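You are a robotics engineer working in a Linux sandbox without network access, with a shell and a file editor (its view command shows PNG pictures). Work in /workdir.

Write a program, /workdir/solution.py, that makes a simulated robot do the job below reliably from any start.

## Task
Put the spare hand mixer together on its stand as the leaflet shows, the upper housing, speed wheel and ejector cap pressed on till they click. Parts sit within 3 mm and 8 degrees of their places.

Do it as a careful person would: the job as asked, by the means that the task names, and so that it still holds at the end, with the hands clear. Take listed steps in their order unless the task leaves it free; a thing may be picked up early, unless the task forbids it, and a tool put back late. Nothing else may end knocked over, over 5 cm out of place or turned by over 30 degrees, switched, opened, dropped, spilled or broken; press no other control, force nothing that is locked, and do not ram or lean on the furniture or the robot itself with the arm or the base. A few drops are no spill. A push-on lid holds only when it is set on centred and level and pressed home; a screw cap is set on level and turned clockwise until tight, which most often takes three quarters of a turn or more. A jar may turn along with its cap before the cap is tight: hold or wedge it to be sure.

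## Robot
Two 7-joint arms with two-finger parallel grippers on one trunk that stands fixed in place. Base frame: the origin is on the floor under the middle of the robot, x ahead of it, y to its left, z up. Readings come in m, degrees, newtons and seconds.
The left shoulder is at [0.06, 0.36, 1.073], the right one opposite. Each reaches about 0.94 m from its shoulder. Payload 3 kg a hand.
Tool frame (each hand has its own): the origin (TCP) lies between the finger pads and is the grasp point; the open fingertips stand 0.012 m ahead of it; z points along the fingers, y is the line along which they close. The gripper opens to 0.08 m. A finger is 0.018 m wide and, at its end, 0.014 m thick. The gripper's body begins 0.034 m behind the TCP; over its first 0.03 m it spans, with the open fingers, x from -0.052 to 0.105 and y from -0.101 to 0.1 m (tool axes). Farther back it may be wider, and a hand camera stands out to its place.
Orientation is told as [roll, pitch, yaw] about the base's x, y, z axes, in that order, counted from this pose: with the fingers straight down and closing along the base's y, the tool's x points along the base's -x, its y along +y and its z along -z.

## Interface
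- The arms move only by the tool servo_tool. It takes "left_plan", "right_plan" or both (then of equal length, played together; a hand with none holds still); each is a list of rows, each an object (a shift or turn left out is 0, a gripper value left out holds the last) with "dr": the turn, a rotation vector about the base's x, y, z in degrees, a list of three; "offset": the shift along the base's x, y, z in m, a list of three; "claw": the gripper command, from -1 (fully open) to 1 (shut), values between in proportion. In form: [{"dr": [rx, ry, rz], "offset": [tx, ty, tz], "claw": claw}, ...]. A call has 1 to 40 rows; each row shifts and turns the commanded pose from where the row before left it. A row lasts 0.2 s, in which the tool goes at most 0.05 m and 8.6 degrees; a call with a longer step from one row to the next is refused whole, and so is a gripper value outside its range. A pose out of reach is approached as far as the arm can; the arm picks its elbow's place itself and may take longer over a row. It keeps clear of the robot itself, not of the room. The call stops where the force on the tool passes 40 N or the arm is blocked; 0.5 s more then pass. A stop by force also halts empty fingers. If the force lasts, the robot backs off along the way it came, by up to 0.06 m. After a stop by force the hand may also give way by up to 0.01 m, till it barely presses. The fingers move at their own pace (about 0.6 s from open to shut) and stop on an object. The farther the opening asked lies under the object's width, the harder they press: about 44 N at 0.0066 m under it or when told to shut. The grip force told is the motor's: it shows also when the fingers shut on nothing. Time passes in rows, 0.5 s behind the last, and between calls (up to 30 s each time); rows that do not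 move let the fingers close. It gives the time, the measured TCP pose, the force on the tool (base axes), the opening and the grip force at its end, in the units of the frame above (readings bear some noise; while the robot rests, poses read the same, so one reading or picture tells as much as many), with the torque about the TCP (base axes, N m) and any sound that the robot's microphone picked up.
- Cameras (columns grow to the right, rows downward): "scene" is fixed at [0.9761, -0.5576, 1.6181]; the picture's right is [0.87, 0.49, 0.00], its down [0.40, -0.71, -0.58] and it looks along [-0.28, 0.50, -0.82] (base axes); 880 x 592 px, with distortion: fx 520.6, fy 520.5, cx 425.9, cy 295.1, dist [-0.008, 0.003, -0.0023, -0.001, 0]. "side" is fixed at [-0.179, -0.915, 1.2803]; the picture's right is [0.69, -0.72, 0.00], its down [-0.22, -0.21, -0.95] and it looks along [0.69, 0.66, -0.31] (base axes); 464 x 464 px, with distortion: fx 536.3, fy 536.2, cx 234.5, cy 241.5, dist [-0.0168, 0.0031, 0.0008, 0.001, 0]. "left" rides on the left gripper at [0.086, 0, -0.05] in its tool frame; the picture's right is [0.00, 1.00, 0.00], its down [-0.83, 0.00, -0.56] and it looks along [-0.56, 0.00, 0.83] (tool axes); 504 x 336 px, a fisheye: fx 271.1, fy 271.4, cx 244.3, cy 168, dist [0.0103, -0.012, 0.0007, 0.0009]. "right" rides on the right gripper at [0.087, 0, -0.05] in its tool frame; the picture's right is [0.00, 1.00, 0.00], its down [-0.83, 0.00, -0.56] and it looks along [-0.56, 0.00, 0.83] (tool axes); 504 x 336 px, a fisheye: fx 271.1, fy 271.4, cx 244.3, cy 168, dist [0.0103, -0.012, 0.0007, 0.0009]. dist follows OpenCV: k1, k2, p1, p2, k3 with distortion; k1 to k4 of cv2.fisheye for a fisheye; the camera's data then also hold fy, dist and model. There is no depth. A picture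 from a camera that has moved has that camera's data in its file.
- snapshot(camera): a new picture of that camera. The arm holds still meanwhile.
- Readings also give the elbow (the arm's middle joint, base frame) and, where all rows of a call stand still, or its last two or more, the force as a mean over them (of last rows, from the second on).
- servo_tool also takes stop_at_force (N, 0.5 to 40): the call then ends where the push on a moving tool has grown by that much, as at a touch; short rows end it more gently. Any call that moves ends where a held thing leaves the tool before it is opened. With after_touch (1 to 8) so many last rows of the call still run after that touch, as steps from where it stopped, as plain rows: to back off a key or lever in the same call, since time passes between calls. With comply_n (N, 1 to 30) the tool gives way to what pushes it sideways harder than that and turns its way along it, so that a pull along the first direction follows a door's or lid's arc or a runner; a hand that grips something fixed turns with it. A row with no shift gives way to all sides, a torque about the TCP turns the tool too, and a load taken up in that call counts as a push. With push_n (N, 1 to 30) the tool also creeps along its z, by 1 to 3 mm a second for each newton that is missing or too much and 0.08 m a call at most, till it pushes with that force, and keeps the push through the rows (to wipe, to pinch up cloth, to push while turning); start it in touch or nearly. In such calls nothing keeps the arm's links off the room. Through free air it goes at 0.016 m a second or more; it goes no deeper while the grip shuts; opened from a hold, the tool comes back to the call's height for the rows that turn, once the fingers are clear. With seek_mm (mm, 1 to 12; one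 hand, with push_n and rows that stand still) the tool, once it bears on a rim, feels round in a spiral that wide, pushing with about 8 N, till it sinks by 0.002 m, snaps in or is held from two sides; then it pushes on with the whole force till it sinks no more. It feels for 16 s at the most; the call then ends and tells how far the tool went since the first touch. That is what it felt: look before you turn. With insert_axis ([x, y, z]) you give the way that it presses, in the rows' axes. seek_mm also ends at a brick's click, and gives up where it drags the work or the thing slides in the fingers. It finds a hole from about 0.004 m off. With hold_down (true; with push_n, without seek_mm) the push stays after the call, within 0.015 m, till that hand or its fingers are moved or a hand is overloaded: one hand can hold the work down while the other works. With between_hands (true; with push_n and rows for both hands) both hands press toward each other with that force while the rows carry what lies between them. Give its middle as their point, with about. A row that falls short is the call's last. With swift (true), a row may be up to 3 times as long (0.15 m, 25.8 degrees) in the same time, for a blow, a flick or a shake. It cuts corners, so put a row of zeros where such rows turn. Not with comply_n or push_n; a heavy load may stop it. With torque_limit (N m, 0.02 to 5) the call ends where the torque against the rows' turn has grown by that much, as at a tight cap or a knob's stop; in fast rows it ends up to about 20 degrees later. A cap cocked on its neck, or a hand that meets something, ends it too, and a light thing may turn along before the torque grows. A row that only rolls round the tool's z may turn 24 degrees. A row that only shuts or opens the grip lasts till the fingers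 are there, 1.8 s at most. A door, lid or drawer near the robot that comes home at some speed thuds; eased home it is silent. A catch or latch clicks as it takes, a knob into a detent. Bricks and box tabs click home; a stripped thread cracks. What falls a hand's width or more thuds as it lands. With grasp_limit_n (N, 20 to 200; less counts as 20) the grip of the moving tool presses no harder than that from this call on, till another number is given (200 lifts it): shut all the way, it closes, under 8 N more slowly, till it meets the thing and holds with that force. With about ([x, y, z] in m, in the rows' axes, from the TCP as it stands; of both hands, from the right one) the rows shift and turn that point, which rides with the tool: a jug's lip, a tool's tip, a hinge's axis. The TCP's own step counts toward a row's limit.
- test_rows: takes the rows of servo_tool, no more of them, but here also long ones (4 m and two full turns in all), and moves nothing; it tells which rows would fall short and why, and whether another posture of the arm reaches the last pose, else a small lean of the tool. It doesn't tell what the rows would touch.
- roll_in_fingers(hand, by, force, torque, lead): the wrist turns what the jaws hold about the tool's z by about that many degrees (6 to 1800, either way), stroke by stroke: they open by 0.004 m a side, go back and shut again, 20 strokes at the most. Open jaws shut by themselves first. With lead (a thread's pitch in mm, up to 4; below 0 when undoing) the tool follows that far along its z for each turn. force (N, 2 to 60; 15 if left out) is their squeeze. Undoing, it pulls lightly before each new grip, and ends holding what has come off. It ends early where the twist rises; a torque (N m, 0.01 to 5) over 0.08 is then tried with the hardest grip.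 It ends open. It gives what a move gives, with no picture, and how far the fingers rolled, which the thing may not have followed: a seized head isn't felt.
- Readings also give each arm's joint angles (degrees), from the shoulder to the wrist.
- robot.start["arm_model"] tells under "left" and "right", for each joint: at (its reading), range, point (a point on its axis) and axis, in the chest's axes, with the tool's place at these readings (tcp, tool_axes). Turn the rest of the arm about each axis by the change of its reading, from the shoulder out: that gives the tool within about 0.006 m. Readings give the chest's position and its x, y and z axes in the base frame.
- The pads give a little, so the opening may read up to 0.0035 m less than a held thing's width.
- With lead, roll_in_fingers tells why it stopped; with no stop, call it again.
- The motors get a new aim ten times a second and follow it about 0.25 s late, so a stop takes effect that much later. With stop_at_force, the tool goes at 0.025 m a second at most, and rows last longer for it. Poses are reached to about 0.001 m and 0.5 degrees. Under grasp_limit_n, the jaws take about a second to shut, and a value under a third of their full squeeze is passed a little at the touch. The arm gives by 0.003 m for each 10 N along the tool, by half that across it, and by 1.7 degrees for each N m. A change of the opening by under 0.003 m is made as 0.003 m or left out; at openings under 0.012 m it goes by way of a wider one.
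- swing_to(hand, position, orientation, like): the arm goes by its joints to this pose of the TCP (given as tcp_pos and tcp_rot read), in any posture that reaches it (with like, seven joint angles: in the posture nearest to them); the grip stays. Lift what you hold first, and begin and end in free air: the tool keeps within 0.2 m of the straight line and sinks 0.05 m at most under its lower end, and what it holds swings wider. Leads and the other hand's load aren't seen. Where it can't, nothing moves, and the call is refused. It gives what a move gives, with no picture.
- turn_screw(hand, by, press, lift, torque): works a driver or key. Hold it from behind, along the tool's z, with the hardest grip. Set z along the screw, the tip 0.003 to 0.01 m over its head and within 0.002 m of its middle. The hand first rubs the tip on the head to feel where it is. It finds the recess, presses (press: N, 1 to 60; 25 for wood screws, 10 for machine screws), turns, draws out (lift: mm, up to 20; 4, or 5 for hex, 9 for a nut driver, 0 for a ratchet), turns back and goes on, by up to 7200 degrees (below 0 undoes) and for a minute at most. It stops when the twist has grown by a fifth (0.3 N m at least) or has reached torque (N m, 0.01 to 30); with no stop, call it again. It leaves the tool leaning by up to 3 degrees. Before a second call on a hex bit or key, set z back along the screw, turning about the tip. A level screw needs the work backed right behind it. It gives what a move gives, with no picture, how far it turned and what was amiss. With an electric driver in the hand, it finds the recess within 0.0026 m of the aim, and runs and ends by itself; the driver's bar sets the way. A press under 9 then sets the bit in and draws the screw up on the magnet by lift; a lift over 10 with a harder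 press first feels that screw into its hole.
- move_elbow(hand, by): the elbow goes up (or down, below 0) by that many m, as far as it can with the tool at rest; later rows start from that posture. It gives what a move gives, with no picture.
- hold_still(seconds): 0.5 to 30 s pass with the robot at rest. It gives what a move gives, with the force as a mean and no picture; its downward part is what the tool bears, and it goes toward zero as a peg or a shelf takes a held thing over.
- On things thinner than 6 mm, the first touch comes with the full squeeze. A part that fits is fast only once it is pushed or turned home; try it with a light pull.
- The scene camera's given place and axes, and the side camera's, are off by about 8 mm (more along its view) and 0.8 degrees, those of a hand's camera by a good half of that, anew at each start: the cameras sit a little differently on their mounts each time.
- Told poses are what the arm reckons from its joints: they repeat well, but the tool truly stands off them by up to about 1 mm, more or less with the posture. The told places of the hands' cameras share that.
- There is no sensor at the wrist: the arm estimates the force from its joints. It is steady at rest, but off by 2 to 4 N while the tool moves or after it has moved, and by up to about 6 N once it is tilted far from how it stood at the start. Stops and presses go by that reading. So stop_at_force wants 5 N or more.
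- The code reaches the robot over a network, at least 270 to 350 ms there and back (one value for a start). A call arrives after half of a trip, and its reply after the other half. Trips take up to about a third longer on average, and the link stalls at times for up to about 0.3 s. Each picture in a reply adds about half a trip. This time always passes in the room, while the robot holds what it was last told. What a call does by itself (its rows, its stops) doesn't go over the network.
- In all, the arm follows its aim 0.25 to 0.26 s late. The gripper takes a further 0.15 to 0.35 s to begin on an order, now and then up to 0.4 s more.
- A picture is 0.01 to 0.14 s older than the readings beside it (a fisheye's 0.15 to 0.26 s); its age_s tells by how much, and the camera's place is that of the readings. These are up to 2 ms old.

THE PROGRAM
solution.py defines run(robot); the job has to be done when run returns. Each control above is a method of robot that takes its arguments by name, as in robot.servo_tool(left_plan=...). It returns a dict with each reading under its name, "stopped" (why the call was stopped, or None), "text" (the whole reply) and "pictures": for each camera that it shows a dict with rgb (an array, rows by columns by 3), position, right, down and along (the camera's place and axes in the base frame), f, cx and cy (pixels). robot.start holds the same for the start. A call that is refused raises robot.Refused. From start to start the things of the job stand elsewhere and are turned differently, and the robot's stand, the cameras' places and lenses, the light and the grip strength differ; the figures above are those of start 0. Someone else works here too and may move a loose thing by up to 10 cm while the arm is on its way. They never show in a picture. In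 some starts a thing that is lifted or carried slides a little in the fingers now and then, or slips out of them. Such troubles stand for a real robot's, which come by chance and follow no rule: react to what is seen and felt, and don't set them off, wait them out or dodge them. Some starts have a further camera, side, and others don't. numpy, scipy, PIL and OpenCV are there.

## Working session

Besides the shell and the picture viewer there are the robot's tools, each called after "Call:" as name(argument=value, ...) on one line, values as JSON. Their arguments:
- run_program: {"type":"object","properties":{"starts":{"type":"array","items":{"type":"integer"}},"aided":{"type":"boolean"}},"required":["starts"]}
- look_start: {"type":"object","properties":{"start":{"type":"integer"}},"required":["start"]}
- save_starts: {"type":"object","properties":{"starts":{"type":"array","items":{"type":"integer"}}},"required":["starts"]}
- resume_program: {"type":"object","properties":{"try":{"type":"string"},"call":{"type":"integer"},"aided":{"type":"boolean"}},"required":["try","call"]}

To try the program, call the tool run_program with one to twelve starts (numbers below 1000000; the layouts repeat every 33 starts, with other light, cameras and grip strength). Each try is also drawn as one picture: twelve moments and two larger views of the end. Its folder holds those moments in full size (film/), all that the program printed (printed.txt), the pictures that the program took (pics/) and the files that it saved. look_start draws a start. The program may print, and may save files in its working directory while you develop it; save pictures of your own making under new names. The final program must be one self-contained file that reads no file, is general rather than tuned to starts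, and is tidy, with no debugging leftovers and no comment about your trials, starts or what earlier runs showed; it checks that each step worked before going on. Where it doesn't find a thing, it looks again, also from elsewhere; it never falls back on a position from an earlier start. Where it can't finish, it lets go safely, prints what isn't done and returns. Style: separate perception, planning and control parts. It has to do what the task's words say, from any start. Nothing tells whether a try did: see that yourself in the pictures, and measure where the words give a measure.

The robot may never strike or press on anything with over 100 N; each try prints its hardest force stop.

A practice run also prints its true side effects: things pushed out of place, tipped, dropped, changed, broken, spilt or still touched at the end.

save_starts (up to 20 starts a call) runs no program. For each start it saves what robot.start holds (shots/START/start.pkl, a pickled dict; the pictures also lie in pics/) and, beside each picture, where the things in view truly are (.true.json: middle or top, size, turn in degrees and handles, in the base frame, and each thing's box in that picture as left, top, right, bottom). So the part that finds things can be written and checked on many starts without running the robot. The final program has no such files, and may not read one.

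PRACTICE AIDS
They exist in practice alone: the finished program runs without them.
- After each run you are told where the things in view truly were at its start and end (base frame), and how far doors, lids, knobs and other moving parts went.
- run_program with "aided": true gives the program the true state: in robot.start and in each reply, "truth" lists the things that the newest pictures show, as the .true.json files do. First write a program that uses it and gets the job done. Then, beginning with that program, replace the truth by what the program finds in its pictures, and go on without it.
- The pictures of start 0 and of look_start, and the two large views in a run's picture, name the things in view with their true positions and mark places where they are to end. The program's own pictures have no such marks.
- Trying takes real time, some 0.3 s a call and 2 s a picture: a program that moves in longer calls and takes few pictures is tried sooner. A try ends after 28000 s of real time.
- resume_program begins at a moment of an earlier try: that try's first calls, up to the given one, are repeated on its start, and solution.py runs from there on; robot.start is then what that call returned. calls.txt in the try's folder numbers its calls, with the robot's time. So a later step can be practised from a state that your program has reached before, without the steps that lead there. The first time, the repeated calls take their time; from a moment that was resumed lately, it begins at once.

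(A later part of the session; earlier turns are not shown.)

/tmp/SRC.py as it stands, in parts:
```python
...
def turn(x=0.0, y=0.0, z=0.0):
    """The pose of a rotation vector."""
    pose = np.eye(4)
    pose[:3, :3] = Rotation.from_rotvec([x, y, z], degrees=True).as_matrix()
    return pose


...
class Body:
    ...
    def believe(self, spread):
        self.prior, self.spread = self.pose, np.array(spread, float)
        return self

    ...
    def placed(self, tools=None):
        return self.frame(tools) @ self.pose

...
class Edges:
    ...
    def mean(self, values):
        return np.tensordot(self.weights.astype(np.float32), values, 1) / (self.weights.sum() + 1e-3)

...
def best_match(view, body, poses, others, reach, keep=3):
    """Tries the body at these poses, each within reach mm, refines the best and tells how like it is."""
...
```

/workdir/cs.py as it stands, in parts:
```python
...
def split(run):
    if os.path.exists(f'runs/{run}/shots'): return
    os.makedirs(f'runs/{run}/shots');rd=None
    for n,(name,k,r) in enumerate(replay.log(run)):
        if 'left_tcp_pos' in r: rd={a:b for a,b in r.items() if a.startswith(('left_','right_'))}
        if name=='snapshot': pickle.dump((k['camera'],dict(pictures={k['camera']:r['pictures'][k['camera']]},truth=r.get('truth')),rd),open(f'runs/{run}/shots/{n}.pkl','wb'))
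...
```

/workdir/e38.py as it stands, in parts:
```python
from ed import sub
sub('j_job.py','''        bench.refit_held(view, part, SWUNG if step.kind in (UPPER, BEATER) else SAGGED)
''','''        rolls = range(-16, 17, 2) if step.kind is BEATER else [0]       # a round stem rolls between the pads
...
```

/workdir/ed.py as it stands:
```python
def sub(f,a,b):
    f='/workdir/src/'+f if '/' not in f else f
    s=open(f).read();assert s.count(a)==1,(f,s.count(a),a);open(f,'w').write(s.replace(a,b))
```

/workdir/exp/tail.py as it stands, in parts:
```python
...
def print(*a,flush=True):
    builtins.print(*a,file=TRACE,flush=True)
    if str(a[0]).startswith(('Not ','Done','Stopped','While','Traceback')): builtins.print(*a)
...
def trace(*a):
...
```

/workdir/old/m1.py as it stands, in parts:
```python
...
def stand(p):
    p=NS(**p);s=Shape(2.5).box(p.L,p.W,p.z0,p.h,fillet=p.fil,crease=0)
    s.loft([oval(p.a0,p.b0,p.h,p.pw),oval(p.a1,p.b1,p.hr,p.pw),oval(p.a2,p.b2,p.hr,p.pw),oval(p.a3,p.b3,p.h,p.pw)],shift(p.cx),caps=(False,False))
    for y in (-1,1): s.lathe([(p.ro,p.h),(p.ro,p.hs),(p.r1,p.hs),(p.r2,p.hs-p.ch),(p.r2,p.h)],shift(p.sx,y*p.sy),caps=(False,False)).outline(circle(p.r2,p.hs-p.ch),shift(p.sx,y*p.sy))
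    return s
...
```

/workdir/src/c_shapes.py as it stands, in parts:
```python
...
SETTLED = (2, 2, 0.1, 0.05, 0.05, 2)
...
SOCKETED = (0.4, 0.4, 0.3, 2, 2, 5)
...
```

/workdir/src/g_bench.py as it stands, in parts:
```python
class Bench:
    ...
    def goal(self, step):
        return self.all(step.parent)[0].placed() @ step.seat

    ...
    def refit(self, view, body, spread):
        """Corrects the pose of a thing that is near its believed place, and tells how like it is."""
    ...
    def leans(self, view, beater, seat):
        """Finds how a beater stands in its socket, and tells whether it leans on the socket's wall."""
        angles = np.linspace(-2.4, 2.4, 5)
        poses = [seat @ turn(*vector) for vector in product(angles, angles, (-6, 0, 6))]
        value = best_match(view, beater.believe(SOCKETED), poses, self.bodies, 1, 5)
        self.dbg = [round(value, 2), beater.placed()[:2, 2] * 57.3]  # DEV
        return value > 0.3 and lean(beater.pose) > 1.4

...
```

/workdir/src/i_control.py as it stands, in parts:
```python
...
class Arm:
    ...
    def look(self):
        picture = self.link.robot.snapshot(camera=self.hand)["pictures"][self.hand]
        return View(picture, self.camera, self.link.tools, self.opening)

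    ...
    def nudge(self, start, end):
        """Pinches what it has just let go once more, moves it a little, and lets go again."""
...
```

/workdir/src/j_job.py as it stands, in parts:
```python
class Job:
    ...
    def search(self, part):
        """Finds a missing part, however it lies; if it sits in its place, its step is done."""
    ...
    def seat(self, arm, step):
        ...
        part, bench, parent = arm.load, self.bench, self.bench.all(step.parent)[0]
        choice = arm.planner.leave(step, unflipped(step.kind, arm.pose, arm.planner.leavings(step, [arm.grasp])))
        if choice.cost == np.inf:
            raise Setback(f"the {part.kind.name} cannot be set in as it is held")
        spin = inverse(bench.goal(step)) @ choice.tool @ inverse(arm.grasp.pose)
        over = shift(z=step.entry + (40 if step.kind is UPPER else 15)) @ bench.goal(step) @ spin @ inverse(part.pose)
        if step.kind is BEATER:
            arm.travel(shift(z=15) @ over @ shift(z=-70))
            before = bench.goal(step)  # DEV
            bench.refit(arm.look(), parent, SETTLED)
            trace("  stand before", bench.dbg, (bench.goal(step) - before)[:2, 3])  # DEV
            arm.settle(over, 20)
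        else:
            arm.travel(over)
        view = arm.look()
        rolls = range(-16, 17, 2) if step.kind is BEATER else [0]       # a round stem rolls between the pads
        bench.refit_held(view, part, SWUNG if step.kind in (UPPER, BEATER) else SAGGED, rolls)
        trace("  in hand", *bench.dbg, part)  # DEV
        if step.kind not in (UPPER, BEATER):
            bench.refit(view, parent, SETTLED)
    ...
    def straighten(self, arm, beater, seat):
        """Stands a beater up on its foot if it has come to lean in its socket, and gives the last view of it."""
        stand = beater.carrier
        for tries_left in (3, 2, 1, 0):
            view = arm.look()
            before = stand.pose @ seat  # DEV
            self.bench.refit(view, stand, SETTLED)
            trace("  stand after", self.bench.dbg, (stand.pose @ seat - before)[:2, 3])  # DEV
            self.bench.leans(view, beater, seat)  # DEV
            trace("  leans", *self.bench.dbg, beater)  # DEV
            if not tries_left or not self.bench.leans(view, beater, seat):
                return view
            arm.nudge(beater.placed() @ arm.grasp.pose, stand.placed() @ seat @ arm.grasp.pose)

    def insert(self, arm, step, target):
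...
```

```bash
cd /workdir; grep -aE "stand before|down \[|in hand|parent|stand after" runs/034_start{1,12,20,24,57}/trace.txt | cut -c6-170 | awk '/stand before/{p=1} p' | head -90
```

```text
034_start1/trace.txt:[74]   stand before [0.62] [ 0.3 -1.7]
034_start1/trace.txt:[76]   in hand 0.55 [1.  0.1 0.7 0.2 0.1 0.2] err[ 0.  -0.4  0.7] yaw0 lean0/0
034_start1/trace.txt:[82] down [0. 0.] 24.54 [ 0.   0.4 24.5  0.1 -0.2  0.3] [-0.8, 1.6, 1.7]
034_start1/trace.txt:[86] down [ 0. -1.] 24.25 [ 0.1  0.1 24.2  0.6  0.   0.2] [-1.3, 2.3, 1.2]
034_start1/trace.txt:[91] down [-1. -1.] 24.17 [-0.2  0.2 24.1  0.1 -0.1  0.1] [-1.2, 2.1, 1.2]
034_start1/trace.txt:[94] down [-1.  1.] 0.84 [-0.7  1.1  0.8  0.1 -0.2  0.1] [-0.9, 1.8, 6.0]
034_start1/trace.txt:[98]   stand after [0.61] [ 0.2 -0.1]
034_start1/trace.txt:[107]   in hand 0.61 [ 0.1 -0.1  0.5  0.2 -1.2 -0.7] err[-0.2 -0.1  0.6] yaw-1 lean1/2
034_start1/trace.txt:[118]   stand before [0.53] [-0.5 -0.6]
034_start1/trace.txt:[121]   in hand 0.58 [ 1.  -0.1  1.1  0.2  0.3 -0.1] err[ 0.2 -0.6  1.4] yaw-0 lean1/1
034_start1/trace.txt:[127] down [0. 0.] 24.20 [ 0.4  0.9 24.2  0.4 -0.1  0.1] [-1.7, 1.5, 0.6]
034_start1/trace.txt:[132] down [-1.  0.] 1.25 [-0.5  1.2  1.3  0.   0.1  0.3] [0.3, 0.7, 0.7]
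034_start1/trace.txt:[136]   stand after [0.56] [-0.   0.8]
034_start1/trace.txt:[139] parent [0.5] err[ 2.5 -0.2  0.3] yaw-0 lean0/0
034_start12/trace.txt:[20]   in hand 0.47 [-0.1  0.  -0.   0.2  0.1  0.1] err[-0.3  1.  -0.2] yaw-0 lean0/0
034_start12/trace.txt:[20] parent [0.36] err[-0.  -1.3  0.3] yaw-0 lean0/0
034_start12/trace.txt:[26] down [0. 0.] 0.21 [ 0.3  1.2  0.2  0.2 -0.1  0.1] [-1.0, -0.4, 1.5]
034_start12/trace.txt:[32] parent [0.65] err[ 1.1 -0.6 -0.2] yaw0 lean0/0
034_start12/trace.txt:[41]   in hand 0.73 [ 0.3 -0.   0.  -0.1  0.2  0. ] err[0.4 0.6 0.3] yaw-1 lean0/1
034_start12/trace.txt:[48] down [0. 0.] 1.60 [-0.2  0.7  1.6  0.5 -0.2 -0.1] [-1.1, -1.8, 0.9]
034_start12/trace.txt:[55] parent [0.55] err[ 0.9 -0.4  0.2] yaw-0 lean0/0
034_start12/trace.txt:[65]   in hand 0.57 [ 0.7  0.1  0.8 -0.6 -1.5  0.2] err[-0.3 -2.4  0.4] yaw4 lean1/2
034_start12/trace.txt:[76]   stand before [0.41] [-0.4 -1.2]
034_start12/trace.txt:[78]   in hand 0.47 [ 0.3 -0.1  2.1 -0.   1.  -0.3] err[ 0.1 -1.   2. ] yaw0 lean1/1
034_start12/trace.txt:[83] down [0. 0.] 2.42 [-0.1 -0.9  2.4 -0.2  0.2  0. ] [-1.0, -4.6, 4.1]
034_start12/trace.txt:[87]   stand after [0.55] [ 0.5 -0.1]
034_start12/trace.txt:[96]   in hand 0.60 [ 0.6 -0.1  0.7 -0.2 -1.2 -0.7] err[ 0.  -2.2 -0. ] yaw0 lean1/2
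034_start12/trace.txt:[107]   stand before [0.48] [-0.8  0.1]
034_start12/trace.txt:[109]   in hand 0.39 [ 1.9 -0.   1.3  0.1 -0.9 -0.1] err[-0.1 -0.8  0.8] yaw0 lean1/0
034_start12/trace.txt:[115] down [0. 0.] 1.49 [ 0.4  1.1  1.5  0.6 -0.1 -0. ] [0.9, -1.2, 2.8]
034_start12/trace.txt:[119]   stand after [0.51] [0.1 0.3]
034_start12/trace.txt:[126]   stand after [0.48] [-0.1 -0. ]
034_start12/trace.txt:[134]   stand after [0.48] [ 0.1 -0. ]
034_start12/trace.txt:[137] parent [0.5] err[ 1.4 -0.8  0.3] yaw-0 lean0/0
034_start20/trace.txt:[28] parent [0.65] err[ 0.3 -0.2 -0.2] yaw-0 lean0/0
034_start20/trace.txt:[37]   in hand 0.70 [ 0.6  0.   0.1  0.   0.4 -0.1] err[-0.2  0.   0.5] yaw-0 lean0/1
034_start20/trace.txt:[42] down [0. 0.] 2.49 [0.7 0.4 2.5 0.8 0.1 0.3] [-0.5, 0.3, 0.7]
034_start20/trace.txt:[49] parent [0.62] err[ 0.8 -0.4  0.2] yaw-0 lean0/0
034_start20/trace.txt:[58]   in hand 0.51 [ 0.9 -0.   0.6  0.2 -1.3  0.2] err[-0.3 -0.5 -0.5] yaw-0 lean1/2
034_start20/trace.txt:[70]   stand before [0.43] [-0.7 -2.4]
034_start20/trace.txt:[72]   in hand 0.48 [ 1.4  0.   1.4  0.2  0.4 -0.7] err[-0.6 -0.4  0.4] yaw-0 lean0/0
034_start20/trace.txt:[78] down [0. 0.] 0.80 [-0.3  1.5  0.8  0.2 -0.4  0.3] [-3.7, 2.5, 3.7]
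034_start20/trace.txt:[82]   stand after [0.54] [ 0.5 -0.1]
034_start20/trace.txt:[91]   in hand 0.53 [ 0.5 -0.   0.5  0.2 -1.1  0.3] err[ 0.  -0.3 -0.6] yaw0 lean1/1
034_start20/trace.txt:[102]   stand before [0.39] [-1.5  0.4]
034_start20/trace.txt:[105]   in hand 0.45 [ 0.7 -0.1  1.8  0.1  1.6 -0.2] err[ 0.5 -0.9  1.1] yaw-0 lean1/1
034_start20/trace.txt:[109] down [0. 0.] 0.97 [0.9 0.1 1.  0.4 0.1 0.4] [-1.8, 0.3, -0.2]
034_start20/trace.txt:[113]   stand after [0.52] [ 0.4 -0. ]
034_start20/trace.txt:[116] parent [0.47] err[ 0.9 -0.2  0.3] yaw-0 lean0/0
034_start24/trace.txt:[20]   in hand 0.46 [-0.1 -0.  -0.1 -0.   0.   0.1] err[0.2 1.1 0.1] yaw0 lean0/1
034_start24/trace.txt:[20] parent [0.24] err[ 1.4 -1.2  0.3] yaw0 lean0/0
034_start24/trace.txt:[24] down [0. 0.] 0.80 [-0.5  0.9  0.9  0.  -0.4  0.1] [-2.8, -0.1, 1.3]
034_start24/trace.txt:[30] parent [0.57] err[ 0.9 -1.  -0.2] yaw-0 lean0/0
034_start24/trace.txt:[39]   in hand 0.69 [-0.  -0.1  0.   0.1 -0.   0. ] err[-0.2  0.7  0.7] yaw0 lean0/0
034_start24/trace.txt:[44] down [0. 0.] 2.16 [0.3 0.5 2.2 0.2 0.  0.2] [0.2, -0.7, -0.3]
034_start24/trace.txt:[51] parent [0.58] err[ 1.  -0.5  0.2] yaw-0 lean0/0
034_start24/trace.txt:[60]   in hand 0.58 [ 1.  -0.1  0.6 -0.7 -1.3  1.1] err[ 0.5 -1.3  0.3] yaw-7 lean2/1
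034_start24/trace.txt:[71]   stand before [0.45] [ 0.2 -2. ]
034_start24/trace.txt:[73]   in hand 0.37 [ 2.  -0.1  1.8 -0.   0.4 -0.4] err[ 0.4 -0.5  0. ] yaw1 lean1/1
034_start24/trace.txt:[77] down [0. 0.] 0.82 [-0.2  1.1  0.8  0.4  0.2  0.1] [-4.5, 2.4, 5.6]
034_start24/trace.txt:[81]   stand after [0.4] [ 0.1 -0.6]
034_start24/trace.txt:[90]   stand after [0.41] [0.4 0.5]
034_start24/trace.txt:[99]   stand after [0.4] [ 0.1 -0.3]
034_start24/trace.txt:[107]   stand after [0.41] [-0.4  0.5]
034_start24/trace.txt:[116]   in hand 0.61 [ 0.2 -0.   0.3 -0.5 -0.7 -0.3] err[ 0.8 -2.3 -0.2] yaw7 lean1/1
034_start24/trace.txt:[130]   stand before [0.43] [-1.2 -0.8]
034_start24/trace.txt:[134]   in hand 0.42 [ 1.1  0.2  0.   0.3 -0.6 -0.5] err[ 0.3 -0.7 -1.1] yaw0 lean1/0
034_start24/trace.txt:[140] down [0. 0.] 21.64 [ 0.4  1.5 21.6  0.6  0.1  0. ] [-2.7, 1.2, 2.2]
034_start24/trace.txt:[143] down [ 0.  -0.5] -0.29 [-0.1  1.5 -0.3  0.3 -0.2  0.1] [0.3, 1.2, 2.3]
034_start24/trace.txt:[147]   stand after [0.4] [0.4 0.9]
034_start24/trace.txt:[155]   stand after [0.38] [-0.2 -0. ]
034_start24/trace.txt:[158] parent [0.43] err[ 2.4 -0.6  0.3] yaw-0 lean0/0
034_start57/trace.txt:[20]   in hand 0.36 [-0.1 -0.  -0.3  0.2  0.1  0.1] err[-0.3 -0.8 -1.2] yaw0 lean0/1
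034_start57/trace.txt:[20] parent [0.24] err[ 1.7 -0.7  0.3] yaw-0 lean0/0
034_start57/trace.txt:[27] down [0. 0.] -0.58 [-0.9  0.1 -0.6  0.2 -0.3 -0.2] [-3.5, 1.6, 2.5]
034_start57/trace.txt:[33] parent [0.49] err[ 1.2 -0.1 -0.2] yaw-0 lean0/0
034_start57/trace.txt:[43] parent [0.49] err[ 1.1  0.1 -0.3] yaw-0 lean0/0
034_start57/trace.txt:[53]   in hand 0.20 [ 1.3 -0.7 -1.2 -0.5  0.5  3.6] err[ 4.3  0.6 -0.2] yaw-6 lean0/0
034_start57/trace.txt:[66] parent [0.49] err[ 0.9  0.1 -0.2] yaw-0 lean0/0
034_start57/trace.txt:[76]   in hand 0.70 [ 0.1 -0.1  0.1  0.1  0.1  0. ] err[ 0.2  0.5 -0.3] yaw-0 lean0/0
034_start57/trace.txt:[80] down [0. 0.] 1.70 [ 0.3  0.1  1.7  0.3 -0.2  0.2] [-0.8, -1.4, 5.0]
034_start57/trace.txt:[87] parent [0.51] err[1.2 0.2 0.2] yaw-0 lean0/0
034_start57/trace.txt:[96]   in hand 0.60 [ 1.3 -0.1 -0.1  0.5  0.4 -0.8] err[-0.3 -0.1 -0.3] yaw-4 lean1/1
034_start57/trace.txt:[107]   stand before [0.37] [-0.  -2.5]
034_start57/trace.txt:[110]   in hand 0.33 [ 1.4  0.   1.4 -0.3 -0.3  0.6] err[ 0.4  0.6 -0. ] yaw0 lean1/1
034_start57/trace.txt:[117] down [0. 0.] -0.25 [-0.6  1.7 -0.3  0.   0.3 -0.1] [-1.1, 1.3, 2.8]
034_start57/trace.txt:[121]   stand after [0.36] [ 0.3 -0.3]
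034_start57/trace.txt:[132]   in hand 0.48 [ 0.4  0.3 -0.4 -0.1 -2.9 -1.3] err[ 0.  -2.7 -0.4] yaw-4 lean3/1
034_start57/trace.txt:[143]   stand before [0.39] [-1.6 -0.2]
034_start57/trace.txt:[145]   in hand 0.42 [2.  0.2 1.3 0.1 0.9 0.9] err[ 0.1 -0.6  0.7] yaw0 lean1/1
```

```bash
cd /workdir; cat src/g_bench.py | sed -n 1,330p
```

```text
class Bench:
    """What is known about the things on the table."""

    SURE, DOUBTFUL = 0.4, 0.22      # the likeness from which a thing counts as seen, and below which it does not

    def __init__(self):
        self.level = TABLE_HEIGHT
        self.bodies = []
        self.missing = []       # parts that have to be searched for, each where it was last believed to be
        self.finds = []         # the kind and the place of all that searches have turned up since the last grip

    def all(self, kind):
        return [body for body in self.bodies if body.kind is kind]

    def loose(self, kind):
        return [body for body in self.all(kind) if body.carrier is None]

    def goal(self, step):
        return self.all(step.parent)[0].placed() @ step.seat

    def lose(self, body, tools=None):
        """Notes that a part's place is no longer known."""
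        if body in self.bodies:
            self.bodies.remove(body)
            self.missing.append(Body(body.kind, body.placed(tools)))

    def regain(self, missing, body):
        self.missing.remove(missing)
        self.bodies.append(body)
        self.finds.append((body.kind, body.centre()))

    def discover(self, views, kind):
        """Looks in the views for one more thing of this kind, where such things stand at first."""
        board = self.all(BOARD)[0] if kind in BOARD_WARE else None
        level = self.level + (BOARD_TOP if board else 0)
        guesses = []
        for view in views:
            if kind is BEATER:
                spots = [spot for spot in apply(board.pose, BOARD_SOCKETS)
                         if all(np.linalg.norm(spot - other.pose[:3, 3]) > 30 for other in self.all(BEATER))]
            else:
                spots = colour_spots(view, kind, level, [body for body in self.bodies if body is not board])
            if board:
                spots = [spot for spot in spots if board.kind.shape.spans(apply(inverse(board.pose), spot))]
            guesses.append(recognise(view, kind, spots[:3], level, self.bodies))
        poses = distinct(kind, [guess.pose @ twin for guess in guesses if guess for twin in kind.look_alikes])
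        trials = [self.trial(views, Body(kind, pose, spread=LEANING if kind is BEATER else RESTING)) for pose in poses]
        value, body = max(trials, key=worth, default=(0.0, None))
        self.dbg = [round(t[0], 2) for t in sorted(trials, key=worth)[::-1]]  # DEV
        if value < (self.SURE if kind.shape.radius < 120 else self.DOUBTFUL):
            return None
        self.bodies.append(body)
        return body

    def trial(self, views, body):
        """Fits a guessed body to the views; tells how much speaks for it, and the body."""
        value = match_all(views, body, self.bodies) * body.kind.odds(body.pose)
        if body.kind in (CAP, DIAL):
            value *= 0.5 + 0.5 * right_way_up(views, body)
        return value * (1 if self.bears(body) else 0.6) * (1 - self.buried(body)) ** 2, body

    def buried(self, body):
        """The share of the body that is inside other things."""
        points = apply(body.pose, body.kind.shape.cloud[::len(body.kind.shape.cloud) // 100 + 1])
        inside = [other.kind.shape.encloses(apply(inverse(other.placed()), points))
                  for other in self.bodies if other is not body and not other.held]
        return np.any(inside, axis=0).mean()

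    def has_room(self, part, pose):
        """Tells whether a part on the table can slide to a pose without running into anything."""
        here, there = (apply(place, part.kind.shape.cloud) for place in (part.pose, pose))
        others = self.cloud(without=[part])
        tree = KDTree(others[others[:, 2] > here[:, 2].min() + 3])
        gaps = [tree.query(here + share * (there - here), distance_upper_bound=6)[0].min()
                for share in (0, 0.3, 0.65, 1)]
        return (here[:, 2].min() < self.level + 25 and there[:, 0].min() > WORK_AREA[0, 0] + 25
                and min(gaps[1:]) >= min(gaps[0], 5))

    def bears(self, body):
        """Tells whether the body rests on the table or on something else, rather than floats or sinks in."""
        points = apply(body.pose, body.kind.shape.cloud)
        height = points[:, 2].min() - self.level
        if height < 3 or not self.bodies:
            return abs(height) < 3
        supports = self.cloud(self.all(UPPER) if lean(body.pose) > 30 else ())     # nothing stays lying on its dome
        return KDTree(supports).query(points)[0].min() < 6.5

    def traces(self, views, kind, centre, reach):
        """The places within reach of the centre where a thing of this kind may be, the likeliest first."""
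        low, high = (np.r_[centre[:2] + sign * reach, self.level + z] for sign, z in ((-1, 0), (1, 170)))
        volume = ColourVolume(views, kind.colours[:1], self.bodies, self.level, low, high, 3.0)
        spots = volume.spots(12 if kind is BEATER else max(4, 0.28 * kind.shape.radius))
        pages = [KDTree(apply(leaflet.pose, LEAFLET.shape.cloud)) for leaflet in self.all(LEAFLET)]
        return [spot for spot in spots if spot[2] - self.ground(spot, kind.shape.radius) < kind.shape.radius + 20
                and all(page.query(spot)[0] > 25 for page in pages)]

    def ground(self, point, reach):
        """The height of the highest thing within reach of the plumb line under a point."""
        cloud = self.cloud()
        under = (np.linalg.norm(cloud[:, :2] - point[:2], axis=1) < reach) & (cloud[:, 2] < point[2])
        return cloud[under, 2].max(initial=self.level)

    def cloud(self, without=()):
        """Points on all things that are not held."""
        return np.concatenate([apply(body.placed(), body.kind.shape.cloud)
                               for body in self.bodies if not body.held and body not in without])

    def retrieve(self, views, kind, spot, guesses):
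        """The best trial of a thing of this kind that lies near the spot in whatever way, or in a guessed pose."""
        shape, reach, random = kind.shape, 1.6 * kind.shape.radius + 8, np.random.default_rng(0)
        cell, level, slack = reach / 60 + 0.5, self.ground(spot + 5 * UP, 6), 5 + shape.radius / 4
        volume = ColourVolume(views, kind.colours, self.bodies, self.level, spot - reach, spot + reach, cell)
        poses, patches = distinct(kind, volume.poses(shape, spot)), volume.spots(0.4 * shape.radius)
        spots = [spot, *(patch for patch in patches[:1] if np.linalg.norm(patch - spot) > slack)]

        def best_of(poses, reach, count):
            bodies = [Body(kind, pose, spread=TUMBLED) for pose in poses]
            bodies.sort(key=lambda body: -converge(views, body, self.bodies, reach) * kind.odds(body.pose))
            return [self.trial(views, Body(kind, pose, spread=TUMBLED))
                    for pose in distinct(kind, [body.pose for body in bodies])[:count]]

        trials = best_of(guesses, (5, 5, 3), 4) + best_of(poses, (6, 6, 6), 8)
        trials += best_of([pose for rest in kind.ways_to_lie() for pose in swivelled(kind, rest, spots, level)],
                          (slack, slack, 2), 8)
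        for _ in range(3):
            leaders = distinct(kind, [body.pose for _, body in sorted(trials, key=worth, reverse=True)])[:3]
            trials += best_of([varied for pose in leaders for varied in variations(kind, pose, random)], (6, 6, 6), 8)
        value, body = max(trials, key=worth)
        self.dbg = [(round(t[0], 2), round(lean(t[1].pose))) for t in sorted(trials, key=worth)[::-1][:5]];self.trials = trials  # DEV
        body.strayed = True
        if kind in (SPRING, BRUSH) and lean(body.pose) > 90:    # these are the same upside down
            body.pose = body.pose @ shift(*shape.middle) @ turn(x=180) @ shift(*-shape.middle)
        if kind.period == 0:
            body.pose = body.pose @ turn(z=np.degrees(np.arctan2(body.pose[2, 1], body.pose[2, 0])))
        self.lay_flat(views, body, level)
        return value * (0.88 if len(views) < 2 else 1), body

    def trust(self, body):
        """A factor on a find's worth, which falls with each time that the like was found there in vain."""
        near = 0.5 * body.kind.shape.radius + 12
        in_vain = sum(np.linalg.norm(centre - body.centre()) < near for kind, centre in self.finds if kind is body.kind)
        return 0.88 ** in_vain ** 2

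    def lay_flat(self, views, body, level):
        """Puts a thing that nearly rests on the level in one of its ways exactly so, if the views agree."""
        kind, found, centre = body.kind, body.pose, body.centre()
        ups = [(rest @ spin)[2, :3] for rest in kind.ways_to_lie() for spin in kind.spins]
        up = found[:3, :3] @ max(ups, key=lambda up: up @ found[2, :3])
        angle = angle_between(up, UP)
        flat = kind.laid(shift(*centre) @ turn(*unit(np.cross(up, UP)) * angle) @ shift(*-centre) @ found, level)
        if angle < min(18, 300 / kind.shape.radius) and abs(apply(flat, kind.shape.middle)[2] - centre[2]) < 5:
            before, body.pose = match_all(views, body, self.bodies), flat
            if match_all(views, body.believe(RESTING), self.bodies) < before - 0.08:
                body.pose = found
            elif lean(body.pose) < 1:
                body.stand_at(level)

    def anchor(self, views, showing):
        """Finds the large things, each in the views that show it, and calibrates on them; tells whether it could."""
        for _ in range(2):
            self.bodies.clear()
            anchors = [self.discover(its_views, kind) for kind, its_views in showing.items()]
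            if None in anchors:
                return False
            self.calibrate(views, anchors)
        return True

    def calibrate(self, views, anchors):
        """Fits the cameras' mounts, and the table's height, to large things that are seen from several places."""
        unknowns = [*{view.camera: None for view in views}, *anchors]
        for anchor in anchors:
            anchor.believe((20, 20, 10, 0.05, 0.05, 20))
        pads = [(view, finger) for view in views for finger in view.fingers]
        sightings = [(view, anchor) for view in views for anchor in anchors if Edges(view, anchor).in_sight > 0.4]
        solve([Edges(*pad).match(2) for pad in pads]
              + [aligned(view, anchor, self.bodies, 15)[1] for view, anchor in sightings], unknowns, 3)
        fit(pads + sightings, unknowns, self.bodies, (4, 3, 2, 2, 2))
        level = np.mean([anchor.pose[2, 3] for anchor in anchors])
        if abs(level - self.level) > 2.5:
            self.level = level
        for anchor in anchors:
            anchor.stand_at(self.level).believe((20, 20, 0.05, 0.02, 0.02, 20))
        fit(pads + sightings, unknowns, self.bodies, (2, 2))

    def refind(self, view, body):
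        """Finds a resting thing anew near its believed place; it is left as it was if it is not there."""
        believed, kind = body.pose, body.kind
        yaws = np.array([-2, -1, 0, 1, 2]) * np.clip(400 / kind.shape.radius, 4, 15)
        if kind.period == 0 or body.strayed:
            yaws = [0]
        body.believe(LEANING if kind in (BEATER, WHEEL) or lean(believed) > 3 else RESTING)
        results = []
        for twin in kind.look_alikes[:1 if body.strayed else 2]:
            poses = [nudged(believed, [0, 0, 0, 0, 0, yaw]) @ twin for yaw in yaws]
            results.append((best_match(view, body, poses, self.bodies, 6 if body.strayed else 12, 2), body.pose))
        value, body.pose = max(results, key=lambda result: result[0])
        self.dbg = [round(r[0], 2) for r in results]  # DEV
        if value < 0.3:
            body.pose = believed
            return False
        if kind.period == 0 and lean(believed) <= 3:
            body.pose = body.pose @ turn(z=heading(inverse(body.pose) @ believed))
        return True

    def refit(self, view, body, spread):
        """Corrects the pose of a thing that is near its believed place, and tells how like it is."""
        believed = body.pose
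        if Edges(view, body, self.bodies).in_sight < 0.15:
            return 0.0
        body.believe(spread)
        value = best_match(view, body, [body.resting_pose()], self.bodies, 5)
        self.dbg = [round(value, 2)]  # DEV
        if value < 0.3:
            body.pose = believed
        return value

    def leans(self, view, beater, seat):
        """Finds how a beater stands in its socket, and tells whether it leans on the socket's wall."""
        angles = np.linspace(-2.4, 2.4, 5)
        poses = [seat @ turn(*vector) for vector in product(angles, angles, (-6, 0, 6))]
        value = best_match(view, beater.believe(SOCKETED), poses, self.bodies, 1, 5)
        self.dbg = [round(value, 2), beater.placed()[:2, 2] * 57.3]  # DEV
        return value > 0.3 and lean(beater.pose) > 1.4

    def refit_held(self, view, part, spread, rolls=(0,)):
        """Corrects the pose of a part in the fingers, where it can shift, swing, and maybe roll about its own axis."""
        tool, others = view.tools[part.carrier], [body for body in self.bodies if body is not part]
        level = Body(None, upright(tool @ turn(z=90), tool[2, 3]) @ turn(z=90))
        results = []
        for slide, roll in product((0, 5, 14), rolls):
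            pinch = Body(None, np.eye(4), level, spread)
            seen = Body(part.kind, inverse(level.pose) @ tool @ part.pose @ turn(z=roll), pinch)
            if slide:
                solve([aligned(view, seen, others, slide)[1]], [pinch])
            fit([(view, seen)], [pinch], others)
            surprise = np.sum((difference(pinch.pose, np.eye(4)) / spread) ** 2)
            doubt = 0.008 * slide + 0.002 * abs(roll) + min(0.015 * surprise, 0.08)
            results.append((likeness([view], seen, others) - doubt, seen))
        value, seen = max(results, key=lambda result: result[0])
        self.dbg = [round(value, 2), difference(seen.carrier.pose, np.eye(4))]  # DEV
        if value >= 0.25:
            part.pose = inverse(tool) @ seen.placed()
```

```bash
cd /workdir; cat > z1.py <<'E'
import glob,re,sys,numpy as np
rows=[]
for d in sorted(sum([glob.glob(f'runs/{r}_start*') for r in sys.argv[1:]],[])):
    try: L=open(d+'/trace.txt',errors='ignore').read().split('\n')
    except: continue
    cur=None;pr=[];k=0
    for l in L:
        m=re.search(r'== (.*) [\d.]+$',l)
        if m: cur=m.group(1);pr=[]
        m=re.search(r'\] down \[(.*?)\] (-?[\d.]+) \[(.*?)\]',l)
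        if m and cur=='beater':
            a=np.array(m.group(1).split(),float);h=float(m.group(2));df=np.array(m.group(3).split(),float)
            pr.append(h)
            if h<3.5:
                rows.append((d[5:],k,len(pr),a,df[:2]));k+=1;pr=[]
for k in (0,1):
    R=[r for r in rows if r[1]==k]
    print(k,len(R),'probes',np.bincount([r[2] for r in R]),'mean',np.mean([r[4] for r in R],0).round(2),'sd',np.std([r[4] for r in R],0).round(2))
E
python z1.py 024 025 026 027 028; python z1.py 034
```

```text
0 30 probes [ 0 18  1  6  2  3] mean [-0.24 -0.24] sd [0.48 0.96]
1 25 probes [ 0 19  2  2  1  0  1] mean [-0.15 -0.11] sd [0.38 0.93]
0 6 probes [0 4 0 0 1 0 0 0 0 0 0 0 0 1] mean [-0.4   1.45] sd [0.22 1.49]
1 6 probes [0 2 3 1] mean [-0.17  1.32] sd [0.75 0.83]
```

```bash
cd /workdir; python - <<'E'
from ed import sub
sub('j_job.py','''            before = bench.goal(step)  # DEV
            bench.refit(arm.look(), parent, SETTLED)
            trace("  stand before", bench.dbg, (bench.goal(step) - before)[:2, 3])  # DEV
''','')
sub('j_job.py','''        stand = beater.carrier
        for tries_left in (3, 2, 1, 0):
            view = arm.look()
            before = stand.pose @ seat  # DEV
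            self.bench.refit(view, stand, SETTLED)
            trace("  stand after", self.bench.dbg, (stand.pose @ seat - before)[:2, 3])  # DEV
            self.bench.leans(view, beater, seat)  # DEV
            trace("  leans", *self.bench.dbg, beater)  # DEV
            if not tries_left or not self.bench.leans(view, beater, seat):
                return view
            arm.nudge(beater.placed() @ arm.grasp.pose, stand.placed() @ seat @ arm.grasp.pose)
''','''        for tries_left in (3, 2, 1, 0):
            view = arm.look()
            self.bench.leans(view, beater, seat)  # DEV
            trace("  leans", *self.bench.dbg, beater)  # DEV
            if not tries_left or not self.bench.leans(view, beater, seat):
                return view
            arm.nudge(beater.placed() @ arm.grasp.pose, beater.carrier.placed() @ seat @ arm.grasp.pose)
''')
sub('g_bench.py','''        angles = np.linspace(-2.4, 2.4, 5)
        poses = [seat @ turn(*vector) for vector in product(angles, angles, (-6, 0, 6))]
        value = best_match(view, beater.believe(SOCKETED), poses, self.bodies, 1, 5)
''','''        stand, believed, angles = beater.carrier, beater.carrier.pose, np.linspace(-2.4, 2.4, 5)
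        poses = [seat @ turn(*vector) for vector in product(angles, angles, (-6, 0, 6))]
        self.refit(view, stand, SETTLED)        # for this view alone: a slanting one shows distances poorly
        value = best_match(view, beater.believe(SOCKETED), poses, self.bodies, 1, 5)
        stand.pose = believed
''')
E
sed -n '/def nudge/,/def press/p' src/i_control.py | head -60; sed -n '/def take/,/def release/p' src/i_control.py; grep -n "class Body" -A60 src/*.py | cut -d- -f3- | head -80
```

```text
    def nudge(self, start, end):
        """Pinches what it has just let go once more, moves it a little, and lets go again."""
        self.settle(start @ shift(z=-22))
        if self.feel(start, 4, 2.5) < 2.5:
            self.set_opening(0)
            trace("  pinched", self.opening, difference(self.pose, start))  # DEV
            self.follow([end], 1, rest=3)
            trace("  nudged", difference(end, start), difference(self.pose, end), self.link.reading[self.hand + "_contact_force"])  # DEV
            self.set_opening(self.grasp.release_opening)
        self.back_away()

    def park(self):
        if distance(self.pose, self.rest) > 20:
            self.travel(self.rest)
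    def take(self, part, grasp, target):
        """Goes in along the fingers and shuts them on the part, which they centre and square."""
        self.settle(target @ shift(z=-22))
        short = self.feel(target, 4, 2.5)
        trace("at part", short, difference(self.pose, target))  # DEV
        if short > 2.5:
            self.planner.failures.append(target)
            self.back_away()
            raise Setback(f"the fingers met something over the {part.kind.name}")
        self.set_opening(0)
        found, (less, more) = self.opening, {TO_MOVE: (5, 4), TO_FREE: (80, 6)}.get(grasp.use, (3.3, 2))
        if not max(self.EMPTY, grasp.width - less) < found < grasp.width + more:
            self.planner.failures.append(target)
            self.set_opening(grasp.approach_opening)
            self.back_away()
            raise Setback(f"the fingers shut to {found:.1f} mm on the {part.kind.name}, not {grasp.width:.1f} mm")
        actual = inverse(self.pose) @ part.placed(self.link.tools)
        ideal = min((inverse(spin @ grasp.pose) for spin in part.kind.spins[:1 if grasp.use == TO_FREE else None]),
                    key=lambda pose: np.linalg.norm(difference(pose, actual)))
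        offset = difference(actual @ inverse(ideal), np.eye(4)) * [1, 0, 1, 0, 1, 0]
        part.pose, part.carrier, part.height = nudged(np.eye(4), offset) @ inverse(grasp.pose), self.hand, None
        self.load, self.grasp = part, grasp._replace(width=found)
        trace("gripped", found, grasp.width, offset)  # DEV

    def release(self):
src/d_view.py:3:class Body:
    """A thing with a pose and a belief about it, in the base frame or on a carrier: a hand or another body."""

    def __init__(self, kind, pose, carrier=None, spread=RESTING):
        self.kind, self.pose, self.carrier = kind, pose, carrier
        self.height = None      # of its origin in its frame, if it is known to stand upright there
        self.strayed = False    # whether it had to be searched for
        self.believe(spread)

    def stand_at(self, height):
        self.height = height
        self.pose = self.resting_pose()
        return self

    def resting_pose(self):
        return self.pose if self.height is None else upright(self.pose, self.height)

    def believe(self, spread):
        self.prior, self.spread = self.pose, np.array(spread, float)
        return self

    @property
    def held(self):
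        return isinstance(self.carrier, str)

    def frame(self, tools=None):
        if isinstance(self.carrier, Body):
            return self.carrier.placed(tools)
        return np.eye(4) if self.carrier is None else tools[self.carrier]

    def placed(self, tools=None):
        return self.frame(tools) @ self.pose

    def centre(self, tools=None):
        return apply(self.placed(tools), self.kind.shape.middle)


# ======================================================================================
# Perception
# ======================================================================================

GAMMA = 1.6
MARGIN = 64     # the widest search in a picture, in pixels
SWAY = (0.4, 0.4, 0.1, 0.01, 0.01, 0.01)


def camera_pose(picture):
    pose = shift(*1000 * np.array(picture["position"]))
    pose[:3, :3] = Rotation.from_matrix(np.array([picture[k] for k in ("right", "down", "along")]).T).as_matrix()
    return pose


def sample(image, pixels):
    """The image's values at a two-dimensional array of pixels."""
    pixels = pixels.astype(np.float32)
    return cv2.remap(image, pixels[..., 0], pixels[..., 1], cv2.INTER_LINEAR, borderMode=cv2.BORDER_REPLICATE)


class Camera(Body):
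    """A camera's place on its hand, and the tint that the table top has in its pictures."""
```

```bash
cd /workdir; grep -aE "shut to|Setback" runs/03[1-4]_start*/printed.txt | cut -c1-150; cat runs/033_start453/printed.txt; tail -5 runs/033_start453/calls.txt | cut -c1-200; grep -aE "grip|shut|closed" runs/034_start{24,57}/trace.txt | cut -c1-160
```

```text
runs/031_start400/printed.txt:Setback: the motor has slipped out.
runs/031_start400/printed.txt:Setback: the motor has slipped out.
runs/031_start400/printed.txt:Setback: the motor has slipped out.
runs/031_start404/printed.txt:Setback: the ejector yoke is not where it was.
runs/031_start404/printed.txt:Setback: the ejector spring has slipped out.
runs/031_start404/printed.txt:Setback: the fingers met something over the ejector spring.
runs/031_start406/printed.txt:Setback: the speed wheel is not where it was.
runs/031_start407/printed.txt:Setback: the upper housing is not where it was.
runs/031_start408/printed.txt:Setback: the ejector cap is not where it was.
runs/031_start409/printed.txt:Setback: the upper housing is not where it was.
runs/031_start410/printed.txt:Setback: the lower housing is not where it was.
runs/031_start410/printed.txt:Setback: the beater has slipped out.
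runs/032_start420/printed.txt:Setback: the fingers shut to 29.3 mm on the beater, not 45.0 mm.
runs/032_start420/printed.txt:Setback: the beater does not go home.
runs/032_start421/printed.txt:Setback: the worm wheel has slipped out.
runs/032_start422/printed.txt:Setback: the speed switch has slipped out.
runs/033_start425/printed.txt:Setback: the speed wheel has slipped out.
runs/033_start428/printed.txt:Setback: the beater has slipped out.
runs/033_start429/printed.txt:Setback: the worm wheel has slipped out.
runs/033_start429/printed.txt:Setback: the brush holder has slipped out.
runs/033_start429/printed.txt:Setback: the speed switch has slipped out.
runs/033_start432/printed.txt:Setback: the worm wheel has slipped out.
runs/033_start452/printed.txt:Setback: the upper housing has slipped out.
runs/033_start453/printed.txt:Setback: the fingers shut to 30.6 mm on the beater, not 45.0 mm.
Setback: the fingers shut to 30.6 mm on the beater, not 45.0 mm.
Done: the mixer is assembled.
361 949.1 s snapshot
362 958.3 s servo_tool
363 959.7 s servo_tool
364 960.0 s snapshot
365 966.8 s servo_tool
runs/034_start24/trace.txt:[16] gripped 6.10 6.50 [ 0.2 -0.   0.1 -0.  -0.  -0. ]
runs/034_start24/trace.txt:[35] gripped 25.80 26 [ 0.2 -0.   0.1 -0.  -0.1 -0. ]
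runs/034_start24/trace.txt:[57] gripped 43.70 45 [-0.4  0.   0.4 -0.   0.   0. ]
runs/034_start24/trace.txt:[66] gripped 4.60 6 [-0.5  0.  -1.2  0.  -0.   0. ]
runs/034_start24/trace.txt:[113] gripped 43.70 45 [ 0.1 -0.  -0.5 -0.   0.2  0. ]
runs/034_start24/trace.txt:[125] gripped 4.60 6 [ 0.2  0.  -0.  -0.  -0.   0. ]
runs/034_start57/trace.txt:[16] gripped 5.80 6.50 [-0.2 -0.   0.   0.   0.  -0. ]
runs/034_start57/trace.txt:[49] gripped 21.20 26.55 [-0.3 -0.   0.9  0.   0.2 -0. ]
runs/034_start57/trace.txt:[72] gripped 25.90 26 [-0.4  0.   0.1 -0.  -0.3 -0. ]
runs/034_start57/trace.txt:[93] gripped 43.90 45 [-0.6 -0.  -0.1 -0.  -0.1 -0. ]
runs/034_start57/trace.txt:[102] gripped 4.70 6 [-0.4  0.   0.3  0.   0.  -0. ]
runs/034_start57/trace.txt:[129] gripped 43.90 45 [-0.2  0.   0.2 -0.   0.2  0. ]
runs/034_start57/trace.txt:[138] gripped 4.30 6 [-0.5  0.   0.4 -0.  -0.2  0. ]
```

```bash
cd /workdir; ./mk "only=[0,9,12,13]"
```

```text
(no output)
```

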